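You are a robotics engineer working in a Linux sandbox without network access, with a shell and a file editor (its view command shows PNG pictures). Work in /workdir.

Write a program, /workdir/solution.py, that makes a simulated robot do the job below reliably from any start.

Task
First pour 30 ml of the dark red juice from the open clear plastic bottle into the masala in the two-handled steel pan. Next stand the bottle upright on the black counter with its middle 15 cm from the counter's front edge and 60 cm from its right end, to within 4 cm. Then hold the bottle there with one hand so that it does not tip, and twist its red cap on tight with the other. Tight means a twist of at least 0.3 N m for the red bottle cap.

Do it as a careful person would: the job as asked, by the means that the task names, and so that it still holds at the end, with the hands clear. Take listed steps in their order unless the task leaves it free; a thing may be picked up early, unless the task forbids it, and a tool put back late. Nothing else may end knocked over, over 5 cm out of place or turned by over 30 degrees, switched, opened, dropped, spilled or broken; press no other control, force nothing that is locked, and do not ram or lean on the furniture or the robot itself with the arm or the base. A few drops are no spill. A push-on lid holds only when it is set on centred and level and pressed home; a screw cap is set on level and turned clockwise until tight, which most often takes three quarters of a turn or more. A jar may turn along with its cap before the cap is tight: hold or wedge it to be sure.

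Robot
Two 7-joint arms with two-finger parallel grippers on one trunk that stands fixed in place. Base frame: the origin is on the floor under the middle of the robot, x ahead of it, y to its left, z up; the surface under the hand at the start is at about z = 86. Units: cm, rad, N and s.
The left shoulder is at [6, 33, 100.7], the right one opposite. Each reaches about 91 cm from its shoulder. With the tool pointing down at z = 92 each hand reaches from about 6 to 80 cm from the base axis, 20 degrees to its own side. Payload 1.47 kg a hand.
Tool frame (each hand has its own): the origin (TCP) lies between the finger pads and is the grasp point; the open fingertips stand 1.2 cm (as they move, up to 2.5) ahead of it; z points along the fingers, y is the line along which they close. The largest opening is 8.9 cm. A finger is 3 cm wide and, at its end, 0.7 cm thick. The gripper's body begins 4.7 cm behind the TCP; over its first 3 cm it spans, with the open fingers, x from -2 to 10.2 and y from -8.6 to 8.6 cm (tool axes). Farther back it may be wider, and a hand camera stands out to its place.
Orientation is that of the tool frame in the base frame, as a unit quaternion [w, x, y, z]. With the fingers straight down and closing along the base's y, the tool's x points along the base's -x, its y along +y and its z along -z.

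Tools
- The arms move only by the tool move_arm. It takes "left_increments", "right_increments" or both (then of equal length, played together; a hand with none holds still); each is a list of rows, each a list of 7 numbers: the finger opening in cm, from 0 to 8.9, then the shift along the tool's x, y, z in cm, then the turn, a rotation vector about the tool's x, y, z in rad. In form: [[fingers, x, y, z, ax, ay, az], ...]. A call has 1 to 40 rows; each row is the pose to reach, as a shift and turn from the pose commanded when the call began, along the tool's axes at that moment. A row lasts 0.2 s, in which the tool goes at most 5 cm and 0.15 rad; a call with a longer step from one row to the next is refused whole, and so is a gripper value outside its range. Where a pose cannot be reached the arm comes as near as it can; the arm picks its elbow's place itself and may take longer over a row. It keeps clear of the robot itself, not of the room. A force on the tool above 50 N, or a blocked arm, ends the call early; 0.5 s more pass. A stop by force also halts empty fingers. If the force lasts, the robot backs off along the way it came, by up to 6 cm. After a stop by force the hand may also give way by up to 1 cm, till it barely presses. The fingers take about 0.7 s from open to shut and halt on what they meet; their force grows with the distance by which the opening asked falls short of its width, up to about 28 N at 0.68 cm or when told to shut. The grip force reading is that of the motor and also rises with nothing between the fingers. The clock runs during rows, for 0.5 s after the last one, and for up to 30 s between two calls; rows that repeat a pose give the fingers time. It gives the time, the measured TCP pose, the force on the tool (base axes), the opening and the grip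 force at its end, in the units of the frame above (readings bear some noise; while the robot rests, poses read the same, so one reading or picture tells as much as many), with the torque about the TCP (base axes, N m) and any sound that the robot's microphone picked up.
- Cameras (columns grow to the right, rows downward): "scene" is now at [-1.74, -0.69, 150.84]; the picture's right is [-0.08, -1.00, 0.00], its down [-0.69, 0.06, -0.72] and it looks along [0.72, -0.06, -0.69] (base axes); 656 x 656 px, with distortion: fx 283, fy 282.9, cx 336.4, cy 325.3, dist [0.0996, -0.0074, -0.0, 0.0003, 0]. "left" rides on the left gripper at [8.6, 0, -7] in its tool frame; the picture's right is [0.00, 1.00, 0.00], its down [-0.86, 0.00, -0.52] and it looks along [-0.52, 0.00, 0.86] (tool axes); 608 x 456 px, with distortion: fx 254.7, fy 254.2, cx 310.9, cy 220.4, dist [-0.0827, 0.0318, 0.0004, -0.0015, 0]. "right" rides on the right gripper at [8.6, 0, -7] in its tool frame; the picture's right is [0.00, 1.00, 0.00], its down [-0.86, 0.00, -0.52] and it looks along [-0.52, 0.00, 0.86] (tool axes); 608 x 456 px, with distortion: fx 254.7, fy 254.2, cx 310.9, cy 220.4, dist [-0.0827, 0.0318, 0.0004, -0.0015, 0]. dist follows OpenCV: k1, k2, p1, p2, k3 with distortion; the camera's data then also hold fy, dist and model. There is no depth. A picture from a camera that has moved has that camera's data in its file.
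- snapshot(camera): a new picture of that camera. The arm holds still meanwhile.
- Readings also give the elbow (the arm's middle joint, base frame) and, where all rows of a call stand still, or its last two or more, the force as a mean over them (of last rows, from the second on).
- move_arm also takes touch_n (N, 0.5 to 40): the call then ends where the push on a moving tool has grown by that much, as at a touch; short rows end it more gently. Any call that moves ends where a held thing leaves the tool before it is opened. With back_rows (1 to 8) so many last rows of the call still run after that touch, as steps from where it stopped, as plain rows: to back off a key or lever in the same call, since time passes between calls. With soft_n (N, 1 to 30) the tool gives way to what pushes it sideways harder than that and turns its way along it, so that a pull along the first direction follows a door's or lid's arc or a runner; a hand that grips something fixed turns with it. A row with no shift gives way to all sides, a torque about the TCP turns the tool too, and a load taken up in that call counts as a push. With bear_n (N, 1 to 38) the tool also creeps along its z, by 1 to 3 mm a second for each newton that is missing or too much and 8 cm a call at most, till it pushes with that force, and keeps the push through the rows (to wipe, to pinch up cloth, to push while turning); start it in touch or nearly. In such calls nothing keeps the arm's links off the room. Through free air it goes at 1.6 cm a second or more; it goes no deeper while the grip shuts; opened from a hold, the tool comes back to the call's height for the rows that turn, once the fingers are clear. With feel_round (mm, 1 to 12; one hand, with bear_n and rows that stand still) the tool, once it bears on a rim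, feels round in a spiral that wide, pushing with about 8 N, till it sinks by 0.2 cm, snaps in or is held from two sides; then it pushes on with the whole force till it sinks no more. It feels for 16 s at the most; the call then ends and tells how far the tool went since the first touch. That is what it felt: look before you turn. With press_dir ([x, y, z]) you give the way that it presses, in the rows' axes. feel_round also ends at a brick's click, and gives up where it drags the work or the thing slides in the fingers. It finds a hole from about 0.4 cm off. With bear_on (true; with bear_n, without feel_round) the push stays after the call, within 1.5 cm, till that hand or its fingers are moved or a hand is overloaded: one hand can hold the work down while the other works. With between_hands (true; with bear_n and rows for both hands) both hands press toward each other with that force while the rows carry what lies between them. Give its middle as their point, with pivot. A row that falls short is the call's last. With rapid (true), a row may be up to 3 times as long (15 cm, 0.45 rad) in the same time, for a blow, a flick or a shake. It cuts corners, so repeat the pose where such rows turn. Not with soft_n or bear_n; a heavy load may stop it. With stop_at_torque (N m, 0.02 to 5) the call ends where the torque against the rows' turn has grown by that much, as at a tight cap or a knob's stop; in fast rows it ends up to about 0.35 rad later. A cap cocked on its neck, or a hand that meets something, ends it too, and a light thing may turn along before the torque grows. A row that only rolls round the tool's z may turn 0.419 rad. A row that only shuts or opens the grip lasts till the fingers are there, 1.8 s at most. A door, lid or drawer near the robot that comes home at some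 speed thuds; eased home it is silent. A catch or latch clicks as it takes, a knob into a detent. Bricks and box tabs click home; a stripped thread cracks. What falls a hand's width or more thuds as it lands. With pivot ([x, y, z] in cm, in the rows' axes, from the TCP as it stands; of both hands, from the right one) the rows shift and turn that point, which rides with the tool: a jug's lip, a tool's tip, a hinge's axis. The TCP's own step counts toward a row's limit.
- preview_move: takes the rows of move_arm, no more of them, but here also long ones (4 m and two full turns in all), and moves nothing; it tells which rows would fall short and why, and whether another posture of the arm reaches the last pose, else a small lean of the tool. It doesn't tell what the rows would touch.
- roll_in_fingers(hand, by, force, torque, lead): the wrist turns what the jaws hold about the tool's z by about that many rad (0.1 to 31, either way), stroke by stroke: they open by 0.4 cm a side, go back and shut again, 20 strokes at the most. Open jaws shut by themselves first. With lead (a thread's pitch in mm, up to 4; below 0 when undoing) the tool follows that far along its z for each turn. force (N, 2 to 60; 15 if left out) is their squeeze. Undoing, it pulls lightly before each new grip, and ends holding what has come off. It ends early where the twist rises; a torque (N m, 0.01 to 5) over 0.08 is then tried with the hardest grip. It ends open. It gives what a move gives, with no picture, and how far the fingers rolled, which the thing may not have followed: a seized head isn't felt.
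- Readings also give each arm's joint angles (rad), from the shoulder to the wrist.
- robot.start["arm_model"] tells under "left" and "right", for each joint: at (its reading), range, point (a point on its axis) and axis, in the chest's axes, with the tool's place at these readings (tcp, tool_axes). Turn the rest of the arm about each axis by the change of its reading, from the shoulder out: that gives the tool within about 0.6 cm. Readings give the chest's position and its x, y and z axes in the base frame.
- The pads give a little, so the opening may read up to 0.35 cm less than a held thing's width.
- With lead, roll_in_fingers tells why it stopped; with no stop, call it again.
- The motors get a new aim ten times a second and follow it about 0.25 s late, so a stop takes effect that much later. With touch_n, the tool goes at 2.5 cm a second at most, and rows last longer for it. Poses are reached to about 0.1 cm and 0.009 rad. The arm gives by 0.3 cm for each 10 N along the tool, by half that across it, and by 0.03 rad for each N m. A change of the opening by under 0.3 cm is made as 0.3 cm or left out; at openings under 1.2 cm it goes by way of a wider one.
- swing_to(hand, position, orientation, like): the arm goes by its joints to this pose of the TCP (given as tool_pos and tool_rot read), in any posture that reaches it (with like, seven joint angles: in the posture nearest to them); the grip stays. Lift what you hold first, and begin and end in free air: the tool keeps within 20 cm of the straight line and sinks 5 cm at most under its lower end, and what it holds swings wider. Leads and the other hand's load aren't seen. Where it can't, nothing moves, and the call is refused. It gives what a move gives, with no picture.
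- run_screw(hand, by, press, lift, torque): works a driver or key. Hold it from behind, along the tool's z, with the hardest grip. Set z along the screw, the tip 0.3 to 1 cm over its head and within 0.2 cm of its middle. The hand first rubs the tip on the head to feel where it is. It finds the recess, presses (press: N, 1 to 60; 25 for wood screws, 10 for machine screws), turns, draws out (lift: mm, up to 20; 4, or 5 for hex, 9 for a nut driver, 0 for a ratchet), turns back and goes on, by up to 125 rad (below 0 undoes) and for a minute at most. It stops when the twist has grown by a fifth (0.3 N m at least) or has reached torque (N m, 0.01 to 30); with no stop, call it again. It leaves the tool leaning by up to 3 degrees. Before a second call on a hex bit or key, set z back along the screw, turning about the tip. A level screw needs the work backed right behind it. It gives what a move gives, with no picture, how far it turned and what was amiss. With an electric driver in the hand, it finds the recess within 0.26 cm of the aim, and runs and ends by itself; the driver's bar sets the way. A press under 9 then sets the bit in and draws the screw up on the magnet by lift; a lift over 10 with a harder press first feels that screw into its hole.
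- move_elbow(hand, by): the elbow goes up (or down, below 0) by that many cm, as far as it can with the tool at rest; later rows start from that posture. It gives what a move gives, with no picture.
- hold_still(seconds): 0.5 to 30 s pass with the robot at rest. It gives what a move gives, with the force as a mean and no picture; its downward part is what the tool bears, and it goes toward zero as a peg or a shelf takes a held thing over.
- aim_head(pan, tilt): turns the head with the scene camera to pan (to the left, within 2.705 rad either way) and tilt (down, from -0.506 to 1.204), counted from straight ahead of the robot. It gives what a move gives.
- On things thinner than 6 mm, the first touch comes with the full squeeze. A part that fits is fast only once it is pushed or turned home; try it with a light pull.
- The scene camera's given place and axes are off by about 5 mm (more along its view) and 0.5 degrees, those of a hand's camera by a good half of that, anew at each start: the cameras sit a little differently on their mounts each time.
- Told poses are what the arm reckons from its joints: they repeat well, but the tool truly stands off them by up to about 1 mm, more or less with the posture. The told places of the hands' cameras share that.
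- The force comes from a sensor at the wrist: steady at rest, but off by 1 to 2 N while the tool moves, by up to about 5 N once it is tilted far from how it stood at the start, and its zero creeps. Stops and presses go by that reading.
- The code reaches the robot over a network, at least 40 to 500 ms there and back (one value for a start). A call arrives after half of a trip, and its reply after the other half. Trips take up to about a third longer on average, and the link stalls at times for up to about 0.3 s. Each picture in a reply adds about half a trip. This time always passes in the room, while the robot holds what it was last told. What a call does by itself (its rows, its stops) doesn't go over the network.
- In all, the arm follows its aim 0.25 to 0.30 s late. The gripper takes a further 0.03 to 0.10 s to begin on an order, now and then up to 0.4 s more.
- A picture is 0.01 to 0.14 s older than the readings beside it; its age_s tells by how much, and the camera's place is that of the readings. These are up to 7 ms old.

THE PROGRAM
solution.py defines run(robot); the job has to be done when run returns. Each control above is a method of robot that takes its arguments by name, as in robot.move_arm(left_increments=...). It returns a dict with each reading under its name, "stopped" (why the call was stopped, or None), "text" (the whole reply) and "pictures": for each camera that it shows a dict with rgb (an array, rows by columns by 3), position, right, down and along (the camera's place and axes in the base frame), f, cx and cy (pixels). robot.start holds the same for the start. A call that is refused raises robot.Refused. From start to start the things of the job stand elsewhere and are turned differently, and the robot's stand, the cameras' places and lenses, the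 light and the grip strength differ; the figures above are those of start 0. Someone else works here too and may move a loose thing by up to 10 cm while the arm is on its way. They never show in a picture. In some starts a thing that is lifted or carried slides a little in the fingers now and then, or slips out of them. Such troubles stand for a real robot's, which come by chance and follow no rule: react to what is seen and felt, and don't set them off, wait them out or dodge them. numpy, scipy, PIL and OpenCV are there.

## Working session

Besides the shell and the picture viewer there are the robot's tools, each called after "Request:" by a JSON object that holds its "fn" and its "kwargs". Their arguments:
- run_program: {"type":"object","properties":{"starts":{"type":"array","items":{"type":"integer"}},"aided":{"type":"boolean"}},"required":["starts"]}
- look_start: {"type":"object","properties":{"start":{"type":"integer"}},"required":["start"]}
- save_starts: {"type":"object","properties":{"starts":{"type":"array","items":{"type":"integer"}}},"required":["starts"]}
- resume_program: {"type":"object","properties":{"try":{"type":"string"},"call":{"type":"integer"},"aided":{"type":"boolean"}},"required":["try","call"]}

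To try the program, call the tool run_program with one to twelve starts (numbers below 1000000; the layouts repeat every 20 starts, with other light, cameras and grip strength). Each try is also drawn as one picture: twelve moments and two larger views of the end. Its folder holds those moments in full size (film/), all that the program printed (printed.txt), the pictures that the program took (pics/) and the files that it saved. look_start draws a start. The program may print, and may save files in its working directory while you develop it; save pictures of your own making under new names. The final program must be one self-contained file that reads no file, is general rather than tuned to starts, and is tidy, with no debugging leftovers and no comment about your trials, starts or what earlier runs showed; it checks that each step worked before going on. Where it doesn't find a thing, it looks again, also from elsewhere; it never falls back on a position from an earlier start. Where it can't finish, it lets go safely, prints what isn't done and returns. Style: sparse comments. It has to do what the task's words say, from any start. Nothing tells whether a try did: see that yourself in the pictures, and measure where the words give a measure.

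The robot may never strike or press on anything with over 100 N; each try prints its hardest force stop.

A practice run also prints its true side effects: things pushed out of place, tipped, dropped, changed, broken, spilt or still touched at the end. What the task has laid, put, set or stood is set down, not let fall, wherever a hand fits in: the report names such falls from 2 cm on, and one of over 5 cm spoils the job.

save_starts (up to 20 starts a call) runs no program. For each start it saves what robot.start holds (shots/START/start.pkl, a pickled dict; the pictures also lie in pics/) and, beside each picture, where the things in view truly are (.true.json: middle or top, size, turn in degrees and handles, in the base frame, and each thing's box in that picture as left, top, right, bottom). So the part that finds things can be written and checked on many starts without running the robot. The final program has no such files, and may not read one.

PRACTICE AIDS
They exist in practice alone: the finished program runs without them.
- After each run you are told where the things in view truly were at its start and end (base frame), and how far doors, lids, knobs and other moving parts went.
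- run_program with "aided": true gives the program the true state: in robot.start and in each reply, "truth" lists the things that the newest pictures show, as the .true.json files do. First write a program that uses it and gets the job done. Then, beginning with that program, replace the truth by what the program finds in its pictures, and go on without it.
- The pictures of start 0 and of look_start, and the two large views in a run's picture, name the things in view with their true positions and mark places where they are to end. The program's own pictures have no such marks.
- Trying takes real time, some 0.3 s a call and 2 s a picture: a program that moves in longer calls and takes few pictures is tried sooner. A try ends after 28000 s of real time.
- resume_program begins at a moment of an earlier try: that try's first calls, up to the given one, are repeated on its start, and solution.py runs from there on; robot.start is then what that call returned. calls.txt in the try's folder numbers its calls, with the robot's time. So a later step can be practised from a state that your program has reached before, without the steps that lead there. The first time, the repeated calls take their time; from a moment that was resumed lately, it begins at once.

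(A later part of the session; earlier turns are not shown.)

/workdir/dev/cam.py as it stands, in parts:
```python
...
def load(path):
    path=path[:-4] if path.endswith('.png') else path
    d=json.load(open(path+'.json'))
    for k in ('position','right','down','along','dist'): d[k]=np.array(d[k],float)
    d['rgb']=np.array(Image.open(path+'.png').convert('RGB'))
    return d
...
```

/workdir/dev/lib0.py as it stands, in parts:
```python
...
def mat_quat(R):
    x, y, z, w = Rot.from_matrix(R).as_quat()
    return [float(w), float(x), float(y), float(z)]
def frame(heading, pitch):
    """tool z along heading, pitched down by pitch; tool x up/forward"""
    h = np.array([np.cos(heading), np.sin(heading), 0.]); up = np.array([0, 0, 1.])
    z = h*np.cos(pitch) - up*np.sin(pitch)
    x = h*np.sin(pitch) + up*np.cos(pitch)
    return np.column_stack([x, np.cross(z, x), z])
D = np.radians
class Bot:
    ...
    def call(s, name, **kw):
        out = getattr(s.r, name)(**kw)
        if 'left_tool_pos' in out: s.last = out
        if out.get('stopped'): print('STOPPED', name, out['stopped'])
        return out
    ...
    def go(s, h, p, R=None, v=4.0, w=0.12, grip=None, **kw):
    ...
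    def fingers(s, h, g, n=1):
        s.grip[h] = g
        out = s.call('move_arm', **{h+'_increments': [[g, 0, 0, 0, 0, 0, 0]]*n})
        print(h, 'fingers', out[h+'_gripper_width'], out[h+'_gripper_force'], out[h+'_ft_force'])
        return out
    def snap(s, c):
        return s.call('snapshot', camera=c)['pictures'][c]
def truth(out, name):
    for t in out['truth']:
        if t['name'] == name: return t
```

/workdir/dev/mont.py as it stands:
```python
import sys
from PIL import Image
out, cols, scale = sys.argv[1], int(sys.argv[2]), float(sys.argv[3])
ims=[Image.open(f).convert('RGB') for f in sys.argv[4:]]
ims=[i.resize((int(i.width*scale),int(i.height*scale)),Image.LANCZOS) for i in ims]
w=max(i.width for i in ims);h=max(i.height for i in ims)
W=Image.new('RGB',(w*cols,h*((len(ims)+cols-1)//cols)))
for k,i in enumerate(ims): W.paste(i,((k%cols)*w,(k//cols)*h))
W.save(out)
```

View /tmp/a.png

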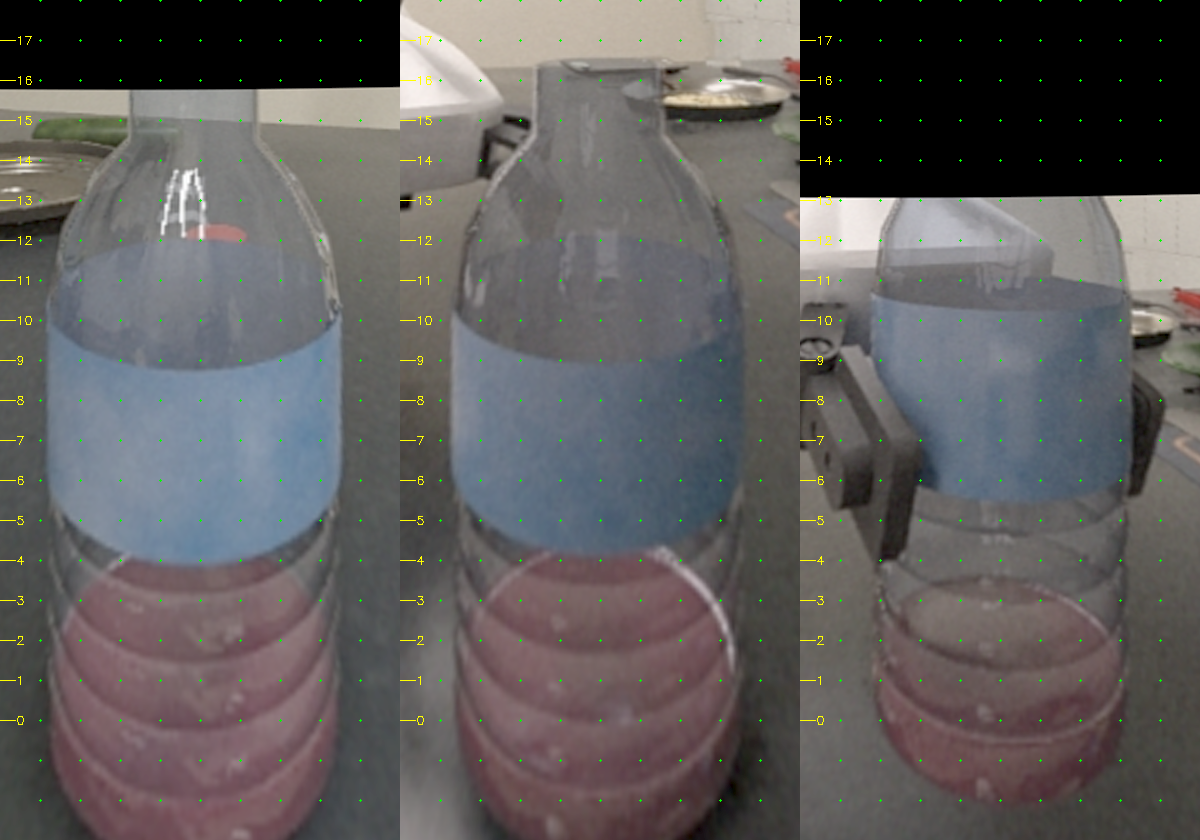

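```bash
cd /workdir/dev; cat > kin.py <<'E'
import pickle, numpy as np
from lib0 import *
S=pickle.load(open('/workdir/shots/0/start.pkl','rb'))
CH=np.array([0,0,100.7])
def fk(h,q):
    m=S['arm_model'][h]
    R=np.eye(3); t=np.zeros(3); pts=[]; axs=[]
    for i in range(7):
        p=R@np.array(m['point'][i])+t; a=R@np.array(m['axis'][i]); a/=np.linalg.norm(a)
        pts.append(p+CH); axs.append(a)
        Q=Rot.from_rotvec(a*(q[i]-m['at'][i])).as_matrix()
        R=Q@R; t=Q@(t-p)+p
    return R@np.array(m['tcp'])+t+CH, R@np.array(m['tool_axes']).T, np.array(pts), np.array(axs)
def ik(h,p,R,q0,it=200):
    q=np.array(q0,float); lim=np.array(S['arm_model'][h]['range'])
    for k in range(it):
        P,Q,pts,axs=fk(h,q)
        e=np.r_[(p-P)/30,Rot.from_matrix(R@Q.T).as_rotvec()]
        if np.linalg.norm(e)<1e-4: return q
        J=np.vstack([np.cross(axs,P-pts).T/30,axs.T])
        dq=J.T@np.linalg.solve(J@J.T+1e-3*np.eye(6),e)
        q=np.clip(q+dq*min(1,0.3/np.abs(dq).max()),lim[:,0],lim[:,1])
    return None
def under(heading,pitch):
    return frame(heading,pitch)@np.diag([-1,-1,1])
def show(h,p,R,n=40):
    rng=np.random.default_rng(0); lim=np.array(S['arm_model'][h]['range']); out=[]
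    for k in range(n):
        q=ik(h,np.array(p,float),R,rng.uniform(lim[:,0],lim[:,1])*0.7)
        if q is not None:
            pts=fk(h,q)[2]; out.append((pts[3][2],q,pts))
    out.sort(key=lambda o:-o[0])
    for e,q,pts in out[:10]: print(np.round(q,2),'elb',np.round(pts[3]),'wr',np.round(pts[4]))
if __name__=='__main__':
    np.set_printoptions(suppress=True,linewidth=150)
    print(fk('left',[1.424, -1.105, -1.232, 2.948, 0.927, 0.089, -2.105])[:3])
    print(fk('right',[2.021, -1.747, -1.447, 2.971, 0.682, -0.651, -2.173])[:3])
    for p,hd in [([36.8,10.9,95],-90),([51.7,12,95],-50),([44,-3,95],-65)]:
        print(p,hd); show('left',p,under(D(hd),D(25)))
E
python3 kin.py
```

```text
(array([36.89691698, 10.89373466, 93.10441578]), array([[ 0.09007246, -0.96583773,  0.24300579],
       [-0.33039637, -0.25915618, -0.90756846],
       [ 0.93953564,  0.00145655, -0.34245386]]), array([[  6.        ,  33.        , 100.7       ],
       [  6.        ,  33.        , 100.7       ],
       [  2.17505368,  58.88951302, 113.86128798],
       [  7.18291491,  58.84062996, 115.42609991],
       [ 24.93289321,  30.31335709, 105.20659537],
       [ 24.93289321,  30.31335709, 105.20659537],
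       [ 33.25125785,  24.48639551,  98.2376838 ]]))
(array([33.66239383, -1.36833703, 94.96909023]), array([[ 0.03809439,  0.96691581,  0.25223889],
       [ 0.17296447, -0.2549918 ,  0.9513481 ],
       [ 0.98419189,  0.00738687, -0.17695497]]), array([[  6.        , -33.        , 100.7       ],
       [  6.        , -33.        , 100.7       ],
       [ 18.55197281, -58.9692249 ,  95.56047312],
       [ 23.29531224, -56.80572948,  96.20009695],
       [ 21.53941688, -22.50266975, 103.51608114],
       [ 21.53941688, -22.50266975, 103.51608114],
       [ 29.88254506, -15.62082621,  97.61102046]]))
[36.8, 10.9, 95] -90
[-0.   -0.29  0.07  2.69  1.33  1.22  0.8 ] elb [  3.  33. 130.] wr [ 31.  31. 110.]
[-0.2  -0.3   0.26  2.69  1.36  1.28  0.79] elb [  2.  31. 130.] wr [ 31.  31. 110.]
[ 0.47 -0.32 -0.37  2.7   1.26  1.1   0.83] elb [  3.  37. 130.] wr [ 31.  31. 110.]
[-0.74 -0.41  0.76  2.68  1.44  1.47  0.76] elb [  2.  25. 129.] wr [ 32.  31. 110.]
[ 1.04 -0.49 -0.89  2.72  1.09  0.86  0.93] elb [  4.  44. 128.] wr [ 31.  31. 110.]
[-1.04  0.53  1.02  2.39 -2.15 -0.86 -2.46] elb [ 18.  45. 125.] wr [ 42.  36. 100.]
[-1.05  0.53  1.03  2.39 -2.15 -0.85 -2.45] elb [ 18.  46. 125.] wr [ 42.  36. 100.]
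[-1.16 -0.71  1.09  2.68  1.58  1.81  0.74] elb [  3.  15. 125.] wr [ 32.  31. 111.]
[ 0.96  0.57 -1.1   2.46 -1.6  -1.66 -2.78] elb [ 20.  21. 124.] wr [40. 36. 99.]
[ 1.89  0.83 -2.    2.68  1.64  1.94  0.75] elb [  4.  12. 122.] wr [ 32.  31. 110.]
[51.7, 12, 95] -50
[ 0.12 -0.13  0.17  2.53  2.07  0.62  0.73] elb [  7.  32. 130.] wr [ 35.  24. 111.]
[-2.44  0.14  2.75  2.52  2.07  0.55  0.69] elb [  8.  34. 130.] wr [ 35.  24. 111.]
[-0.23 -0.15  0.52  2.53  2.07  0.66  0.76] elb [  7.  30. 130.] wr [ 35.  24. 110.]
[-0.72 -0.25  0.98  2.55  2.08  0.77  0.84] elb [  6.  27. 130.] wr [ 34.  24. 110.]
[-0.97  0.38  1.01  2.6  -0.97 -0.68 -3.05] elb [ 17.  42. 127.] wr [36. 32. 99.]
[-1.13  0.5   1.2   2.63 -0.86 -0.58  3.05] elb [ 17.  45. 126.] wr [35. 31. 99.]
[-1.13  0.5   1.2   2.63 -0.86 -0.58  3.05] elb [ 17.  45. 126.] wr [35. 31. 99.]
[-1.25  0.67  1.4   2.69 -0.55 -0.48  2.69] elb [ 17.  49. 123.] wr [33. 29. 99.]
[ 1.88 -0.71 -1.71  2.7  -0.47 -0.46  2.61] elb [ 17.  50. 123.] wr [ 33.  29. 100.]
[-1.18 -0.89  1.34  2.62  2.23  1.3   1.17] elb [  2.  11. 120.] wr [ 33.  24. 108.]
[44, -3, 95] -65
[ 0.16 -0.09  0.5   2.46  2.19  0.56  0.7 ] elb [  8.  30. 130.] wr [ 31.  13. 111.]
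[ 0.16 -0.09  0.5   2.46  2.19  0.56  0.7 ] elb [  8.  30. 130.] wr [ 31.  13. 111.]
[ 0.02 -0.1   0.64  2.46  2.19  0.57  0.71] elb [  7.  30. 130.] wr [ 31.  13. 111.]
[-0.55 -0.23  1.19  2.49  2.18  0.69  0.82] elb [  5.  26. 130.] wr [ 30.  13. 110.]
[-0.4   0.33  0.84  2.57 -0.82 -0.72 -3.05] elb [ 19.  34. 127.] wr [34. 20. 99.]
[ 2.74 -0.33 -2.3   2.57 -0.82 -0.72 -3.05] elb [ 19.  34. 127.] wr [34. 20. 99.]
[-0.62  0.42  1.09  2.6  -0.71 -0.65  3.05] elb [ 20.  37. 126.] wr [33. 20. 99.]
[-0.62  0.42  1.09  2.6  -0.71 -0.65  3.05] elb [ 20.  37. 126.] wr [33. 20. 99.]
[-0.62  0.42  1.09  2.6  -0.71 -0.65  3.05] elb [ 20.  37. 126.] wr [33. 20. 99.]
[ 1.31  0.44 -1.    2.47 -0.96 -1.14 -2.53] elb [ 14.  20. 126.] wr [ 37.  21. 100.]
```

```bash
cd /workdir/dev; cat >> lib0.py <<'E'
def under(heading, pitch):
    return frame(heading, pitch)@np.diag([-1, -1, 1])
def hv(a): return np.array([np.cos(a), np.sin(a), 0.])
UP = np.array([0, 0, 1.])
E
cat > e2.py <<'E'
def run(robot):
    b = Bot(robot)
    def weigh(tag, s=2):
        o = b.call('hold_still', seconds=s)
        print(tag, o['time'], o['left_mean force'], o['right_mean force'], o['left_gripper_width'], o['left_gripper_force'])
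    for i in range(25): weigh('idle')
    B = np.array(truth(robot.start, 'clear bottle')['centre']); B[2] = 86
    P = np.array(truth(robot.start, 'kadai pan')['centre'])
    b.go('right', [58, -3, 112], under(D(20), D(60)))
    hd = D(-90); R = under(hd, D(25)); h = hv(hd)
    G = B + 9*UP - 0.3*h
    o = b.call('swing_to', hand='left', position=list(G - 10*h + 16*UP), orientation=mat_quat(R), like=[0,-0.29,0.07,2.69,1.33,1.22,0.8])
    print(o['text'])
    b.go('left', G - 10*h + 1*UP, R)
    b.snap('left')
    b.go('left', G, R, v=2)
    b.snap('left')
    for i in range(3): weigh('open')
    for g in (7.4, 7.0, 6.6, 6.2):
        b.fingers('left', g, 3)
    b.snap('left')
    b.go('left', G + 2*UP, R, v=1)
    for i in range(3): weigh('lifted')
    o = b.call('snapshot', camera='left'); print(truth(o, 'clear bottle'))
    b.go('left', G + 14*UP, R)
    hp = D(-25); Rp = under(hp, D(25)); m = hv(hp - np.pi/2)
    lip_t = Rp.T@(7.3*UP + 1.5*m + 0.3*hv(hp))
    L = np.array([P[0], P[1], 101.]) - 1.0*m
    def pose(th):
        Q = Rot.from_rotvec(hv(hp)*D(th)).as_matrix()@Rp
        z = max(0, (75-th)/75)*15
        return L + z*UP - Q@lip_t, Q
    b.go('left', *pose(0))
    for i in range(2): weigh('up')
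    b.snap('left'); b.snap('scene')
    for th in (30, 60, 80):
        b.go('left', *pose(th))
    b.snap('left'); b.snap('scene'); b.snap('right')
    for th in range(84, 100, 1):
        b.go('left', *pose(th), w=0.01)
        b.snap('right')
        weigh(f'th {th}')
        if th % 2: o = b.call('snapshot', camera='left'); print(truth(o, 'clear bottle'))
    b.snap('scene')
    for th in (80, 60, 30, 0):
        b.go('left', *pose(th))
    for i in range(2): weigh('up')
    b.snap('left'); b.snap('right')
    b.go('left', G + 14*UP, R)
    b.go('left', G + 2*UP, R)
    for i in range(3): weigh('lifted')
    b.snap('left')
    b.go('left', G - 0.5*UP, R, v=0.3, touch_n=3)
    b.fingers('left', 8.9, 3)
    for i in range(3): weigh('open')
    b.go('left', G, R)
    b.snap('left')
    b.go('left', G - 10*h + 1*UP, R)
    b.snap('left')
E
cat lib0.py e2.py > ../solution.py
```

```text
(no output)
```

Request:
{"fn": "run_program", "kwargs": {"starts": [0], "aided": true}}

```text
start 0: the program ran to its end; ended at 261 s after 136 calls; force stops 0; side effects: none; picture: runs/003_start0/film.png
truly, at the start (base frame, cm): clear bottle middle [36.8, 10.9, 94.1], turned -131.0 degrees; kadai pan middle [72.4, 21.0, 90.8], turned -90.0 degrees; granite counter top [43.0, 20.0, 86.0], turned -90.0 degrees; red bottle cap middle [43.0, -17.0, 86.9], turned -90.0 degrees; cumin cup middle [61.3, 0.0, 88.5], turned -90.0 degrees; garam masala cup middle [63.5, -5.8, 88.5], turned -90.0 degrees; spice box lid middle [62.6, -25.1, 87.4], turned -90.0 degrees; chilli cup middle [67.4, -0.9, 88.5], turned -90.0 degrees; round spice box middle [67.4, -0.9, 89.0], turned -90.0 degrees; mustard cup middle [65.2, 4.9, 88.5], turned -90.0 degrees; black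 pepper cup middle [69.6, -6.7, 88.4], turned -90.0 degrees
truly, at the end (base frame, cm): clear bottle middle [36.8, 10.2, 94.1], turned -135.0 degrees; kadai pan middle [72.4, 21.0, 90.8], turned -90.0 degrees; granite counter top [43.0, 20.0, 86.0], turned -90.0 degrees; cumin cup middle [61.3, 0.0, 88.5], turned -90.0 degrees; garam masala cup middle [63.5, -5.8, 88.5], turned -90.0 degrees; chilli cup middle [67.4, -0.9, 88.5], turned -90.0 degrees; mustard cup middle [65.2, 4.9, 88.5], turned -90.0 degrees; round spice box middle [67.4, -0.9, 89.0], turned -90.0 degrees; spice spoon middle [73.7, -3.1, 90.7], turned -110.0 degrees; black pepper cup middle [69.6, -6.7, 88.4], turned -90.0 degrees; coriander cup middle [71.3, 3.9, 88.5], turned -90.0 degrees; turmeric cup middle [73.5, -1.9, 88.5], turned -90.0 degrees; red bottle cap middle [43.0, -17.0, 86.9], turned -90.0 degrees; spice box lid middle [62.6, -25.1, 87.4], turned -90.0 degrees; tomato middle [84.3, -2.1, 89.0]; yellow bottle cap middle [87.3, -22.0, 105.7], turned -15.0 degrees
s blocked (forearm on something outside); the commanded pose is now the measured one
left t 211.9 at [ 74.41  24.4  110.5 ] err 8.01 0.203 J [1.241, 2.014, -1.92, 1.962, 3.072, 0.681, 0.618] elb [19.5, 8.81, 89.82] F [0.2, -0.9, -0.1] []
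th 99 215.3 [0.12, -1.24, 0.52] [0.0, 0.05, -0.28] 6.32 6.4
{'name': 'clear bottle', 'centre': [75.8, 26.1, 110.6], 'size': [7.2, 7.2, 16.3], 'yaw': -32.0, 'tilt': 92, 'foot_top_z': [105.3, 116.0]}
left t 218.1 at [ 75.66  28.81 101.14] err 0.08 0.003 J [1.281, 1.7, -1.651, 1.958, 2.965, 0.696, 0.443] elb [19.3, 6.59, 97.3] F [0.2, -1.5, 0.5] []
left t 219.6 at [ 75.58  28.52 101.6 ] err 0.1 0.006 J [1.279, 1.442, -1.613, 1.963, 2.702, 0.764, 0.695] elb [19.39, 6.69, 104.7] F [0.3, -1.3, 0.2] []
left t 221.6 at [ 74.65  26.51 104.46] err 0.03 0.002 J [1.29, 1.089, -1.588, 1.943, 2.316, 0.824, 1.14] elb [18.2, 9.5, 114.32] F [0.5, -1.0, 0.0] []
left t 223.5 at [ 73.14  23.35 108.66] err 0.07 0.007 J [1.311, 0.836, -1.6, 1.906, 2.037, 0.937, 1.634] elb [16.6, 13.4, 120.41] F [0.5, -1.1, -0.2] []
up 226.3 [0.42, -0.94, -0.08] [-0.18, 0.09, -0.32] 6.32 6.2
up 229.2 [0.43, -0.93, -0.09] [-0.2, 0.08, -0.31] 6.32 5.6
left t 233.4 at [ 36.76  11.31 109.03] err 0.12 0.006 J [2.11, 0.822, -2.423, 2.498, 1.47, 2.002, 1.077] elb [-0.71, 15.1, 123.49] F [0.4, 0.2, -0.7] []
left t 235.1 at [36.83 11.   97.31] err 0.37 0.007 J [2.046, 0.691, -2.147, 2.656, 1.536, 1.81, 0.796] elb [2.4, 16.31, 125.11] F [0.5, -2.1, 7.9] []
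lifted 238.1 [-0.07, -1.95, 7.56] [-0.13, 0.25, -0.32] 6.32 7.0
lifted 240.9 [-0.02, -1.43, 7.12] [-0.15, 0.24, -0.34] 6.32 6.2
lifted 243.9 [0.24, -1.25, 6.68] [-0.14, 0.26, -0.34] 6.32 6.8
STOPPED move_arm stopped in row 3 (left hand): the force on the tool changed by as much as was asked; the commanded pose now lies on the row's line, as far along as the tool got
left t 245.9 at [36.82 11.07 96.83] err 2.33 0.005 J [2.039, 0.686, -2.135, 2.663, 1.539, 1.805, 0.782] elb [2.6, 16.4, 125.1] F [0.6, 0.0, -0.5] []
left fingers 8.88 0.2 [0.6, 0.1, 0.5]
open 250.8 [0.69, -0.03, 0.33] [-0.13, 0.22, -0.31] 8.88 0.0
open 253.7 [0.69, -0.03, 0.3] [-0.14, 0.21, -0.28] 8.88 0.0
open 256.7 [0.73, -0.05, 0.28] [-0.17, 0.23, -0.25] 8.88 0.1
left t 257.9 at [36.8  11.22 95.07] err 0.07 0.004 J [2.005, 0.658, -2.077, 2.674, 1.546, 1.772, 0.737] elb [3.5, 16.6, 125.4] F [0.8, 0.0, 0.4] []
left t 260.0 at [36.71 21.26 96.  ] err 0.11 0.007 J [1.768, 0.501, -2.178, 2.602, 1.229, 1.829, 0.602] elb [8.0, 20.98, 127.8] F [0.8, 0.2, 0.3] []
```

```bash
cd /workdir/runs/003_start0; grep -E '^idle' printed.txt | awk '{print $2,$5,$8}' | tr -d '],' | tr '\n' ';'; echo; grep -vE '^idle|^(left|right)_|^chest|^head' printed.txt | cut -c1-190 | sed "s/'size.*'tilt'/tilt/" | head -80; ls pics | grep png | tr '\n' ' '
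```

```text
2.8 -0.03 0.02;5.7 -0.02 0.0;8.7 -0.06 -0.03;11.6 -0.09 -0.03;14.4 -0.1 -0.07;17.3 -0.06 -0.06;20.2 -0.08 -0.06;23.1 -0.12 -0.08;26.0 -0.14 -0.09;29.0 -0.14 -0.09;32.0 -0.13 -0.07;35.0 -0.11 -0.03;37.9 -0.09 -0.01;40.7 -0.1 0.0;43.6 -0.14 0.03;46.6 -0.15 0.06;49.5 -0.17 0.07;52.4 -0.19 0.0;55.3 -0.16 0.0;58.2 -0.16 0.0;61.1 -0.12 0.0;64.1 -0.14 0.04;67.0 -0.14 0.03;69.9 -0.19 0.02;72.8 -0.19 0.03;
right t 75.0 at [ 58.05  -3.07 111.97] err 0.09 0.008 J [0.939, 0.038, -0.396, 1.759, -0.106, 0.841, -2.896] elb [11.19, -29.41, 129.79] F [0.8, 0.5, -0.4] []
time: 80.3
left t 82.0 at [36.79 21.21 95.98] err 0.02 0.009 J [0.017, -0.278, -0.312, 2.632, 1.007, 1.4, 0.766] elb [2.8, 34.71, 130.21] F [0.5, 0.0, 0.0] []
left t 84.8 at [36.78 11.2  94.99] err 0.02 0.004 J [0.182, -0.295, -0.11, 2.697, 1.297, 1.182, 0.806] elb [2.61, 34.2, 130.31] F [0.4, 0.1, 0.1] []
open 88.3 [0.35, 0.0, 0.05] [0.41, 0.37, -0.33] 8.88 0.0
open 91.3 [0.38, 0.04, 0.07] [0.43, 0.39, -0.35] 8.88 0.0
open 94.2 [0.38, -0.01, 0.1] [0.45, 0.38, -0.36] 8.88 0.0
left fingers 7.4 0.1 [0.4, -0.1, 0.1]
left fingers 6.99 0.1 [0.2, 0.0, 0.1]
left fingers 6.67 3.0 [0.1, 0.4, 1.0]
left fingers 6.37 6.9 [1.6, 0.1, 2.9]
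left t 103.7 at [36.75 11.14 96.95] err 0.09 0.004 J [0.178, -0.353, -0.105, 2.688, 1.269, 1.192, 0.88] elb [0.99, 34.49, 129.99] F [0.3, 0.1, -0.7] []
lifted 106.7 [0.34, 0.11, -0.76] [0.39, 0.3, -0.33] 6.37 6.7
lifted 109.6 [0.34, 0.1, -0.75] [0.34, 0.26, -0.32] 6.37 6.6
lifted 112.5 [0.34, 0.1, -0.73] [0.32, 0.25, -0.33] 6.37 6.9
{'name': 'clear bottle', 'centre': [36.8, 10.7, 96.1], tilt: 0, 'foot_top_z': [87.9, 104.2]}
left t 114.8 at [ 36.8   11.16 108.96] err 0.06 0.005 J [0.152, -0.55, -0.096, 2.531, 1.136, 1.325, 1.229] elb [-4.6, 35.11, 128.41] F [0.7, 0.3, -1.1] []
left t 117.9 at [ 73.26  23.48 108.62] err 0.14 0.008 J [0.134, 0.192, 0.028, 1.841, 1.602, 0.243, 1.421] elb [16.61, 31.39, 128.52] F [0.4, -0.9, -0.2] []
up 120.8 [0.2, -1.01, -0.12] [0.14, 0.34, -0.43] 6.32 6.3
up 123.7 [0.22, -1.03, -0.13] [0.15, 0.31, -0.44] 6.32 6.3
left t 126.8 at [ 74.65  26.56 104.51] err 0.09 0.005 J [0.295, 0.298, -0.168, 1.744, 2.398, 0.129, 0.187] elb [19.2, 29.9, 127.2] F [0.2, -1.1, -0.1] []
left t 128.7 at [ 75.51  28.42 101.62] err 0.05 0.007 J [0.668, 0.4, -0.648, 1.833, 3.026, 0.374, -0.752] elb [19.91, 25.99, 126.1] F [0.0, -1.0, 0.1] []
left t 130.4 at [ 75.73  28.83 101.22] err 0.06 0.01 J [1.243, 1.072, -1.395, 1.932, 3.067, 0.62, -0.302] elb [19.31, 9.9, 113.9] F [-0.2, -1.2, 0.2] []
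left t 134.7 at [ 75.66  28.69 101.72] err 0.07 0.005 J [1.278, 1.243, -1.478, 1.941, 3.056, 0.635, -0.178] elb [19.1, 7.81, 109.71] F [0.0, -1.3, 0.1] []
th 84 138.1 [-0.01, -1.24, 0.16] [-0.06, 0.2, -0.56] 6.32 6.0
left t 139.7 at [ 75.67  28.77 101.9 ] err 0.05 0.007 J [1.286, 1.379, -1.531, 1.944, 3.058, 0.653, -0.056] elb [19.1, 6.8, 106.11] F [0.0, -1.2, 0.3] []
th 85 143.2 [-0.03, -1.27, 0.15] [-0.06, 0.21, -0.57] 6.32 6.1
{'name': 'clear bottle', 'centre': [77.0, 30.5, 101.7], tilt: 85, 'foot_top_z': [96.0, 107.4]}
left t 145.1 at [ 75.68  28.65 101.89] err 0.12 0.005 J [1.29, 1.445, -1.555, 1.946, 3.067, 0.656, 0.0] elb [19.09, 6.5, 104.31] F [0.0, -1.3, 0.2] []
th 86 148.7 [0.06, -1.1, 0.19] [-0.13, 0.18, -0.55] 6.32 6.6
left t 150.0 at [ 75.7   28.76 102.2 ] err 0.1 0.008 J [1.29, 1.45, -1.56, 1.941, 3.06, 0.641, -0.007] elb [19.09, 6.48, 104.2] F [0.2, -1.3, 0.1] []
th 87 153.6 [0.16, -1.23, 0.18] [-0.07, 0.14, -0.53] 6.32 6.2
{'name': 'clear bottle', 'centre': [76.9, 30.5, 102.1], tilt: 87, 'foot_top_z': [96.6, 107.6]}
left t 155.7 at [ 75.67  28.69 102.22] err 0.03 0.002 J [1.288, 1.634, -1.628, 1.95, 3.061, 0.665, 0.173] elb [19.2, 6.4, 99.12] F [0.1, -1.3, 0.1] []
th 88 159.2 [0.17, -1.23, 0.17] [0.0, 0.02, -0.54] 6.32 6.4
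left t 160.5 at [ 75.57  28.66 102.45] err 0.11 0.003 J [1.285, 1.71, -1.658, 1.955, 3.065, 0.67, 0.237] elb [19.19, 6.6, 97.09] F [0.1, -1.3, 0.2] []
th 89 164.0 [0.08, -1.25, 0.28] [0.01, -0.02, -0.54] 6.32 7.0
{'name': 'clear bottle', 'centre': [76.8, 30.4, 102.4], tilt: 89, 'foot_top_z': [97.2, 107.6]}
left t 165.9 at [ 75.69  28.63 102.49] err 0.06 0.003 J [1.278, 1.765, -1.681, 1.951, 3.056, 0.674, 0.283] elb [19.41, 6.89, 95.6] F [0.1, -1.1, 0.3] []
th 90 169.4 [0.14, -1.22, 0.36] [0.04, -0.04, -0.44] 6.32 6.2
left t 170.8 at [ 75.63  28.72 102.66] err 0.1 0.003 J [1.26, 1.883, -1.73, 1.957, 3.061, 0.681, 0.391] elb [19.5, 7.8, 92.49] F [0.1, -1.3, 0.4] []
th 91 174.3 [0.07, -1.23, 0.34] [-0.03, -0.06, -0.45] 6.32 6.3
{'name': 'clear bottle', 'centre': [76.9, 30.4, 102.7], tilt: 91, 'foot_top_z': [97.5, 107.9]}
left t 176.3 at [ 75.53  28.58 103.03] err 0.29 0.006 J [1.253, 1.946, -1.761, 1.958, 3.065, 0.679, 0.447] elb [19.5, 8.4, 90.9] F [-0.4, -1.4, 0.1] []
th 92 179.8 [0.17, -1.2, 0.29] [0.01, 0.02, -0.36] 6.32 6.5
STOPPED move_arm stopped in row 2 (left hand): the arm was blocked (forearm on something outside); the commanded pose is now the measured one
left t 181.1 at [ 75.57  28.18 103.59] err 0.81 0.032 J [1.25, 1.951, -1.773, 1.955, 3.068, 0.677, 0.463] elb [19.6, 8.39, 90.79] F [0.6, -0.7, -2.5] []
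th 93 184.6 [-0.05, -1.25, 0.46] [0.02, 0.01, -0.41] 6.32 6.7
{'name': 'clear bottle', 'centre': [76.8, 29.8, 103.9], tilt: 92, 'foot_top_z': [98.6, 109.2]}
STOPPED move_arm stopped in row 2 (left hand): the arm was blocked (forearm on something outside); the commanded pose is now the measured one
left t 186.4 at [ 75.56  27.91 104.21] err 1.36 0.059 J [1.248, 1.957, -1.785, 1.957, 3.074, 0.684, 0.478] elb [19.6, 8.51, 90.7] F [0.7, -1.3, -0.7] []
th 94 189.9 [0.05, -1.25, 0.36] [0.03, 0.15, -0.3] 6.32 6.3
STOPPED move_arm stopped in row 2 (left hand): the arm was blocked (forearm on something outside); the commanded pose is now the measured one
left t 191.2 at [ 75.28  26.97 106.05] err 3.31 0.102 J [1.248, 1.974, -1.822, 1.957, 3.074, 0.677, 0.522] elb [19.49, 8.6, 90.39] F [0.0, -1.3, 1.0] []
th 95 194.6 [0.16, -1.21, 0.36] [-0.16, -0.09, -0.3] 6.32 6.3
{'name': 'clear bottle', 'centre': [76.6, 28.7, 106.2], tilt: 92, 'foot_top_z': [101.0, 111.5]}
STOPPED move_arm stopped in row 2 (left hand): the arm was blocked (forearm on something outside); the commanded pose is now the measured one
left t 196.5 at [ 74.99  25.95 107.63] err 5.08 0.138 J [1.246, 1.988, -1.857, 1.96, 3.081, 0.686, 0.553] elb [19.51, 8.61, 90.2] F [0.1, -1.9, 1.9] []
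th 96 199.9 [0.04, -1.27, 0.37] [0.0, 0.02, -0.42] 6.32 6.0
STOPPED move_arm stopped in row 3 (left hand): the arm was blocked (forearm on something outside); the commanded pose is now the measured one
left t 201.3 at [ 74.58  24.78 109.57] err 7.25 0.166 J [1.243, 2.007, -1.904, 1.962, 3.049, 0.686, 0.621] elb [19.5, 8.79, 89.91] F [0.0, -1.0, 0.4] []
th 97 204.8 [0.01, -1.24, 0.56] [0.0, -0.05, -0.36] 6.32 6.2
{'name': 'clear bottle', 'centre': [75.9, 26.5, 109.6], tilt: 92, 'foot_top_z': [104.4, 114.9]}
STOPPED move_arm stopped in row 3 (left hand): the arm was blocked (forearm on something outside); the commanded pose is now the measured one
left t 206.8 at [ 74.53  24.6  109.97] err 7.56 0.189 J [1.243, 2.011, -1.911, 1.962, 3.061, 0.684, 0.62] elb [19.5, 8.81, 89.82] F [0.4, -0.5, -0.5] []
th 98 210.3 [0.05, -1.2, 0.49] [0.04, 0.11, -0.36] 6.32 6.9
STOPPED move_arm stopped in row 4 (left hand): the arm was blocked (forearm on something outside); the commanded pose is now the measured one
left t 211.9 at [ 74.41  24.4  110.5 ] err 8.01 0.203 J [1.241, 2.014, -1.92, 1.962, 3.072, 0.681, 0.618] elb [19.5, 8.81, 89.82] F [0.2, -0.9, -0.1] []
th 99 215.3 [0.12, -1.24, 0.52] [0.0, 0.05, -0.28] 6.32 6.4
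{'name': 'clear bottle', 'centre': [75.8, 26.1, 110.6], tilt: 92, 'foot_top_z': [105.3, 116.0]}
left t 218.1 at [ 75.66  28.81 101.14] err 0.08 0.003 J [1.281, 1.7, -1.651, 1.958, 2.965, 0.696, 0.443] elb [19.3, 6.59, 97.3] F [0.2, -1.5, 0.5] []
left t 219.6 at [ 75.58  28.52 101.6 ] err 0.1 0.006 J [1.279, 1.442, -1.613, 1.963, 2.702, 0.764, 0.695] elb [19.39, 6.69, 104.7] F [0.3, -1.3, 0.2] []
left t 221.6 at [ 74.65  26.51 104.46] err 0.03 0.002 J [1.29, 1.089, -1.588, 1.943, 2.316, 0.824, 1.14] elb [18.2, 9.5, 114.32] F [0.5, -1.0, 0.0] []
left t 223.5 at [ 73.14  23.35 108.66] err 0.07 0.007 J [1.311, 0.836, -1.6, 1.906, 2.037, 0.937, 1.634] elb [16.6, 13.4, 120.41] F [0.5, -1.1, -0.2] []
up 226.3 [0.42, -0.94, -0.08] [-0.18, 0.09, -0.32] 6.32 6.2
up 229.2 [0.43, -0.93, -0.09] [-0.2, 0.08, -0.31] 6.32 5.6
left t 233.4 at [ 36.76  11.31 109.03] err 0.12 0.006 J [2.11, 0.822, -2.423, 2.498, 1.47, 2.002, 1.077] elb [-0.71, 15.1, 123.49] F [0.4, 0.2, -0.7] []
left t 235.1 at [36.83 11.   97.31] err 0.37 0.007 J [2.046, 0.691, -2.147, 2.656, 1.536, 1.81, 0.796] elb [2.4, 16.31, 125.11] F [0.5, -2.1, 7.9] []
lifted 238.1 [-0.07, -1.95, 7.56] [-0.13, 0.25, -0.32] 6.32 7.0
lifted 240.9 [-0.02, -1.43, 7.12] [-0.15, 0.24, -0.34] 6.32 6.2
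000_left.png 000_right.png 000_scene.png 043_left.png 045_left.png 056_left.png 063_left.png 069_left.png 070_scene.png 074_left.png 075_scene.png 076_right.png 078_right.png 082_right.png 084_left.png 086_right.png 090_right.png 092_left.png 094_right.png 098_right.png 100_left.png 102_right.png 106_right.png 108_left.png 110_right.png 114_right.png 116_left.png 118_right.png 122_right.png 124_left.png 126_right.png 130_right.png 132_left.png 134_right.png 138_right.png 140_left.png 141_scene.png 149_left.png 150_right.png 157_left.png 165_left.png 167_left.png 
```

View /workdir/runs/003_start0/film.png

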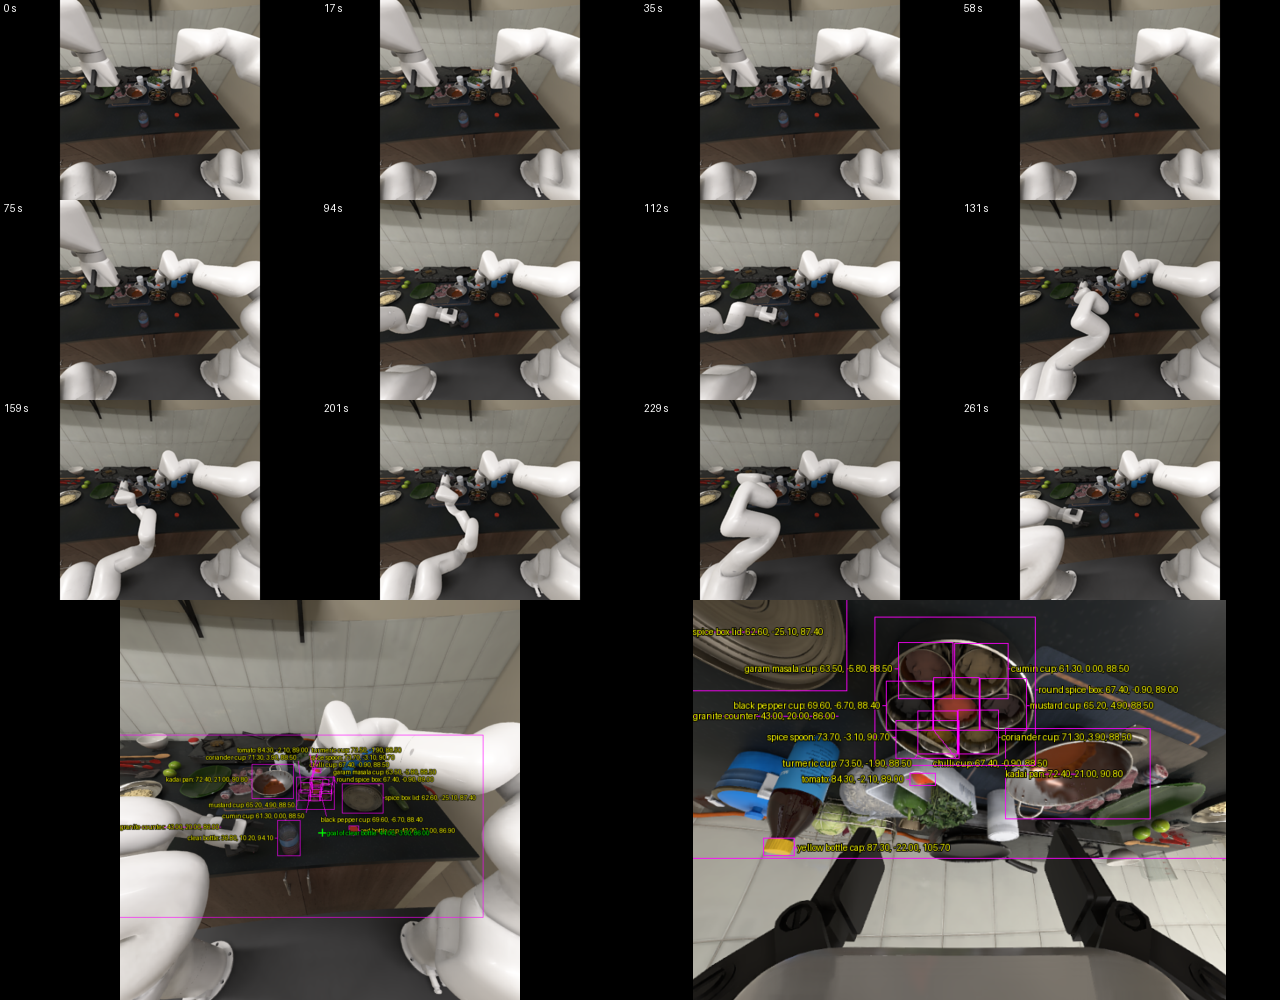

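```bash
cd /workdir/runs/003_start0/pics; python3 /workdir/dev/mont.py /tmp/a.png 3 0.8 043_left.png 045_left.png 063_left.png 069_left.png 074_left.png 108_left.png 140_left.png 149_left.png 167_left.png
```

```text
(no output)
```

View /tmp/a.png

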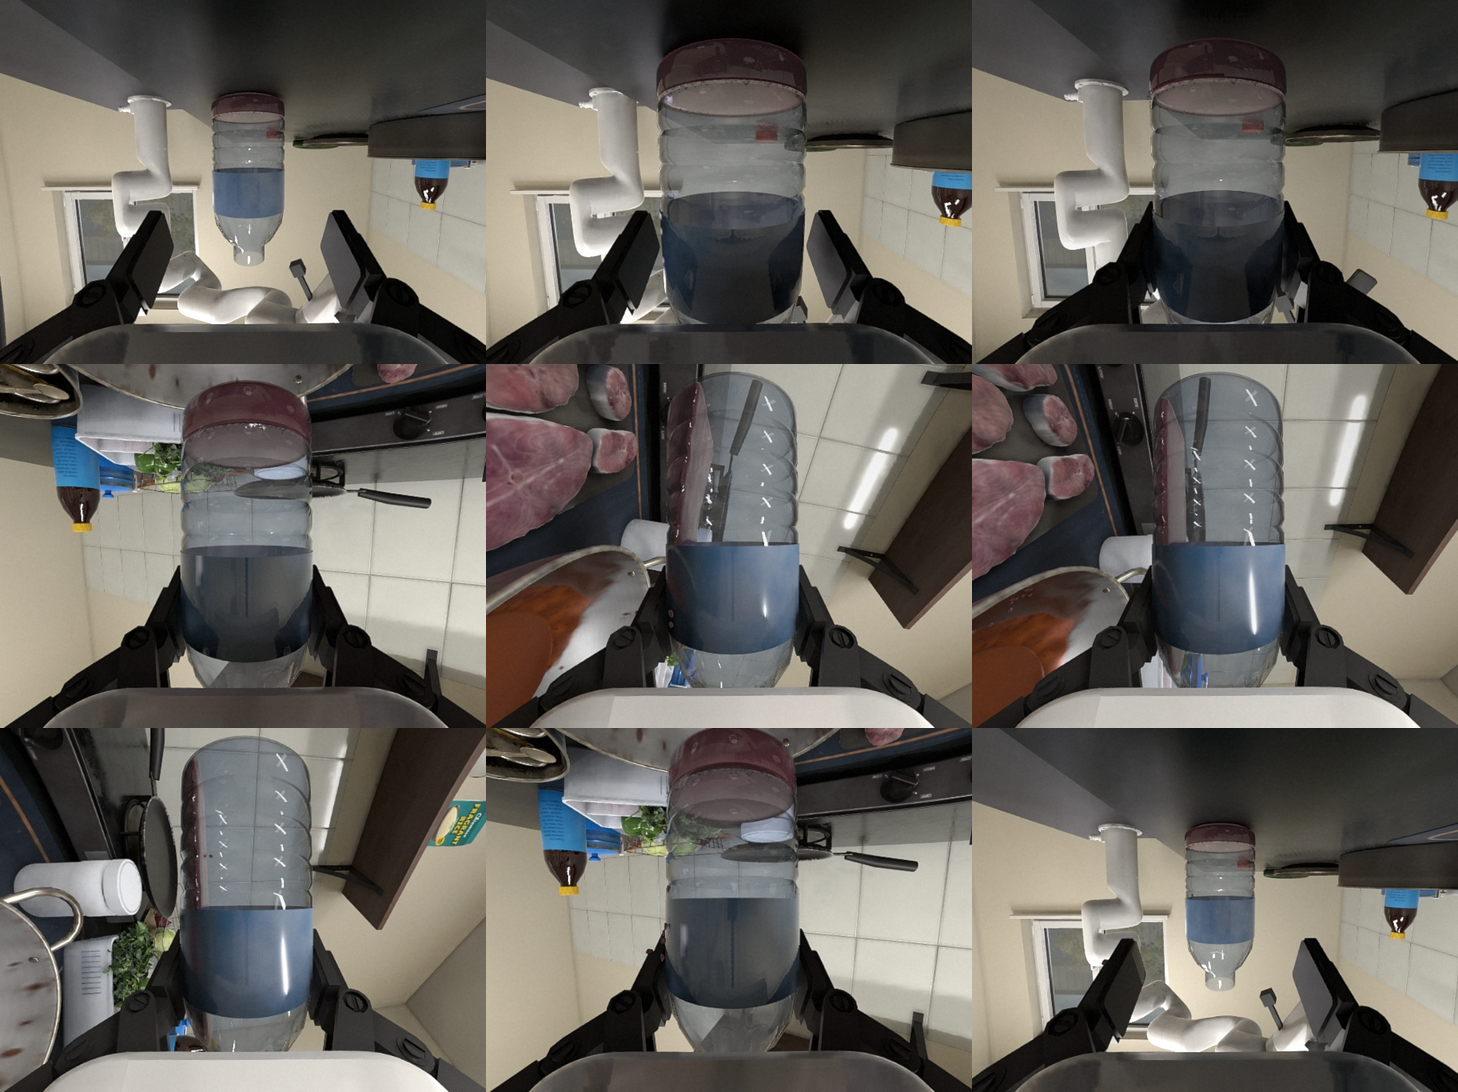

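```bash
cd /workdir/runs/003_start0/pics; python3 - <<'E'
from PIL import Image
import numpy as np
W=Image.new('RGB',(1320,1080))
for k,f in enumerate(['045','063','157','165']):
    im=Image.open(f+'_left.png').crop((195,0,415,180)).resize((660,540),Image.BICUBIC).rotate(180)
    a=(255*(np.array(im)/255.)**0.6).astype(np.uint8)
    W.paste(Image.fromarray(a),((k%2)*660,(k//2)*540))
W.save('/tmp/a.png')
E
cd /workdir/dev; cat > plan1.py <<'E'
from kin import *
np.set_printoptions(suppress=True,linewidth=170,precision=2)
def track(h,poses,q):
    out=[]
    for p,R in poses:
        q2=ik(h,p,R,q)
        if q2 is None: out.append(None); continue
        q=q2; out.append(q)
    return out
def interp(a,b,n=12):
    rv=Rot.from_matrix(a[1].T@b[1]).as_rotvec()
    return [(a[0]+(b[0]-a[0])*i/n,a[1]@Rot.from_rotvec(rv*i/n).as_matrix()) for i in range(1,n+1)]
q0=ik('left',np.array([44,5,108.]),under(D(-70),D(25)),[0,-0.29,0.07,2.69,1.33,1.22,0.8])
for hd,beta in [(-45,-90),(-60,-90),(-70,-60),(-30,90),(-45,90),(-30,60),(-45,60),(-60,60)]:
  for P in ([67.4,16],[77.4,26]):
    hp=D(hd); Rp=under(hp,D(25)); m=hv(hp+D(beta)); ax=np.cross(UP,m)
    lip_t=Rp.T@(7.3*UP+1.5*m+0.3*hv(hp)); L=np.array([P[0],P[1],101.])-m
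    def pose(th):
        Q=Rot.from_rotvec(ax*D(th)).as_matrix()@Rp
        return L+max(0,(75-th)/75)*15*UP-Q@lip_t,Q
    ps=interp((np.array([44,5,108.]),under(D(-70),D(25))),pose(0))+[pose(t) for t in range(5,106,5)]
    qs=track('left',ps,q0)
    print(hd,beta,P,'fail',sum(q is None for q in qs),*[qs[i][3:] if qs[i] is not None else None for i in (11,20,-1)], fk('left',qs[-1])[2][[3,4]].round(0).tolist() if qs[-1] is not None else '')
E
python3 plan1.py
```

```text
-45 -90 [67.4, 16] fail 0 [1.93 1.46 0.58 1.37] [ 1.91  2.26  0.37 -0.13] [ 2.09  2.81  0.93 -1.57] [[19.0, 32.0, 128.0], [48.0, 29.0, 109.0]]
-45 -90 [77.4, 26] fail 0 [1.48 1.28 0.79 1.48] [1.53 1.8  0.45 0.23] [ 1.66  2.54  0.86 -1.35] [[26.0, 35.0, 123.0], [58.0, 37.0, 108.0]]
-60 -90 [67.4, 16] fail 0 [1.77 1.3  0.91 1.35] [1.85 1.83 0.61 0.14] [ 1.97  2.41  1.   -1.33] [[21.0, 34.0, 126.0], [51.0, 32.0, 108.0]]
-60 -90 [77.4, 26] fail 0 [1.2  1.19 1.14 1.47] [1.37 1.51 0.74 0.39] [ 1.48  2.11  0.92 -1.13] [[28.0, 39.0, 120.0], [61.0, 41.0, 108.0]]
-70 -60 [67.4, 16] fail 0 [1.65 1.22 1.14 1.32] [1.83 1.08 0.54 0.78] [ 1.79  2.99  0.12 -1.68] [[17.0, 25.0, 127.0], [51.0, 22.0, 119.0]]
-70 -60 [77.4, 26] fail 0 [0.92 1.14 1.39 1.49] [1.28 1.01 0.82 0.84] [ 1.41  2.37  0.06 -1.29] [[26.0, 31.0, 123.0], [60.0, 29.0, 118.0]]
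-30 90 [67.4, 16] fail 0 [2.   1.79 0.13 1.27] [2.12 2.   0.58 1.68] [2.2  2.22 1.13 2.32] [[17.0, 34.0, 128.0], [46.0, 28.0, 108.0]]
-30 90 [77.4, 26] fail 0 [1.74 1.44 0.34 1.47] [1.81 1.67 0.72 1.86] [1.82 1.94 1.14 2.5 ] [[24.0, 38.0, 124.0], [55.0, 37.0, 107.0]]
-45 90 [67.4, 16] fail 0 [2.04 1.53 0.51 1.34] [2.1  1.66 0.9  1.8 ] [2.1  1.88 1.34 2.49] [[19.0, 35.0, 127.0], [48.0, 33.0, 108.0]]
-45 90 [77.4, 26] fail 0 [1.67 1.33 0.71 1.43] [1.7  1.44 1.06 1.93] [1.65 1.68 1.4  2.67] [[26.0, 39.0, 122.0], [58.0, 42.0, 107.0]]
-30 60 [67.4, 16] fail 2 [2.05 1.8  0.16 1.27] [2.09 1.15 0.66 2.4 ] None 
-30 60 [77.4, 26] fail 3 [1.78 1.47 0.36 1.45] [1.7  1.02 0.88 2.39] None 
-45 60 [67.4, 16] fail 1 [2.07 1.53 0.53 1.34] [1.97 1.04 0.98 2.25] None 
-45 60 [77.4, 26] fail 4 [1.69 1.34 0.74 1.41] [1.49 0.96 1.22 2.26] None 
-60 60 [67.4, 16] fail 1 [1.96 1.36 0.89 1.31] [1.77 0.93 1.28 2.13] None 
-60 60 [77.4, 26] fail 8 [1.48 1.23 1.1  1.38] [1.14 0.91 1.57 2.17] None 
```

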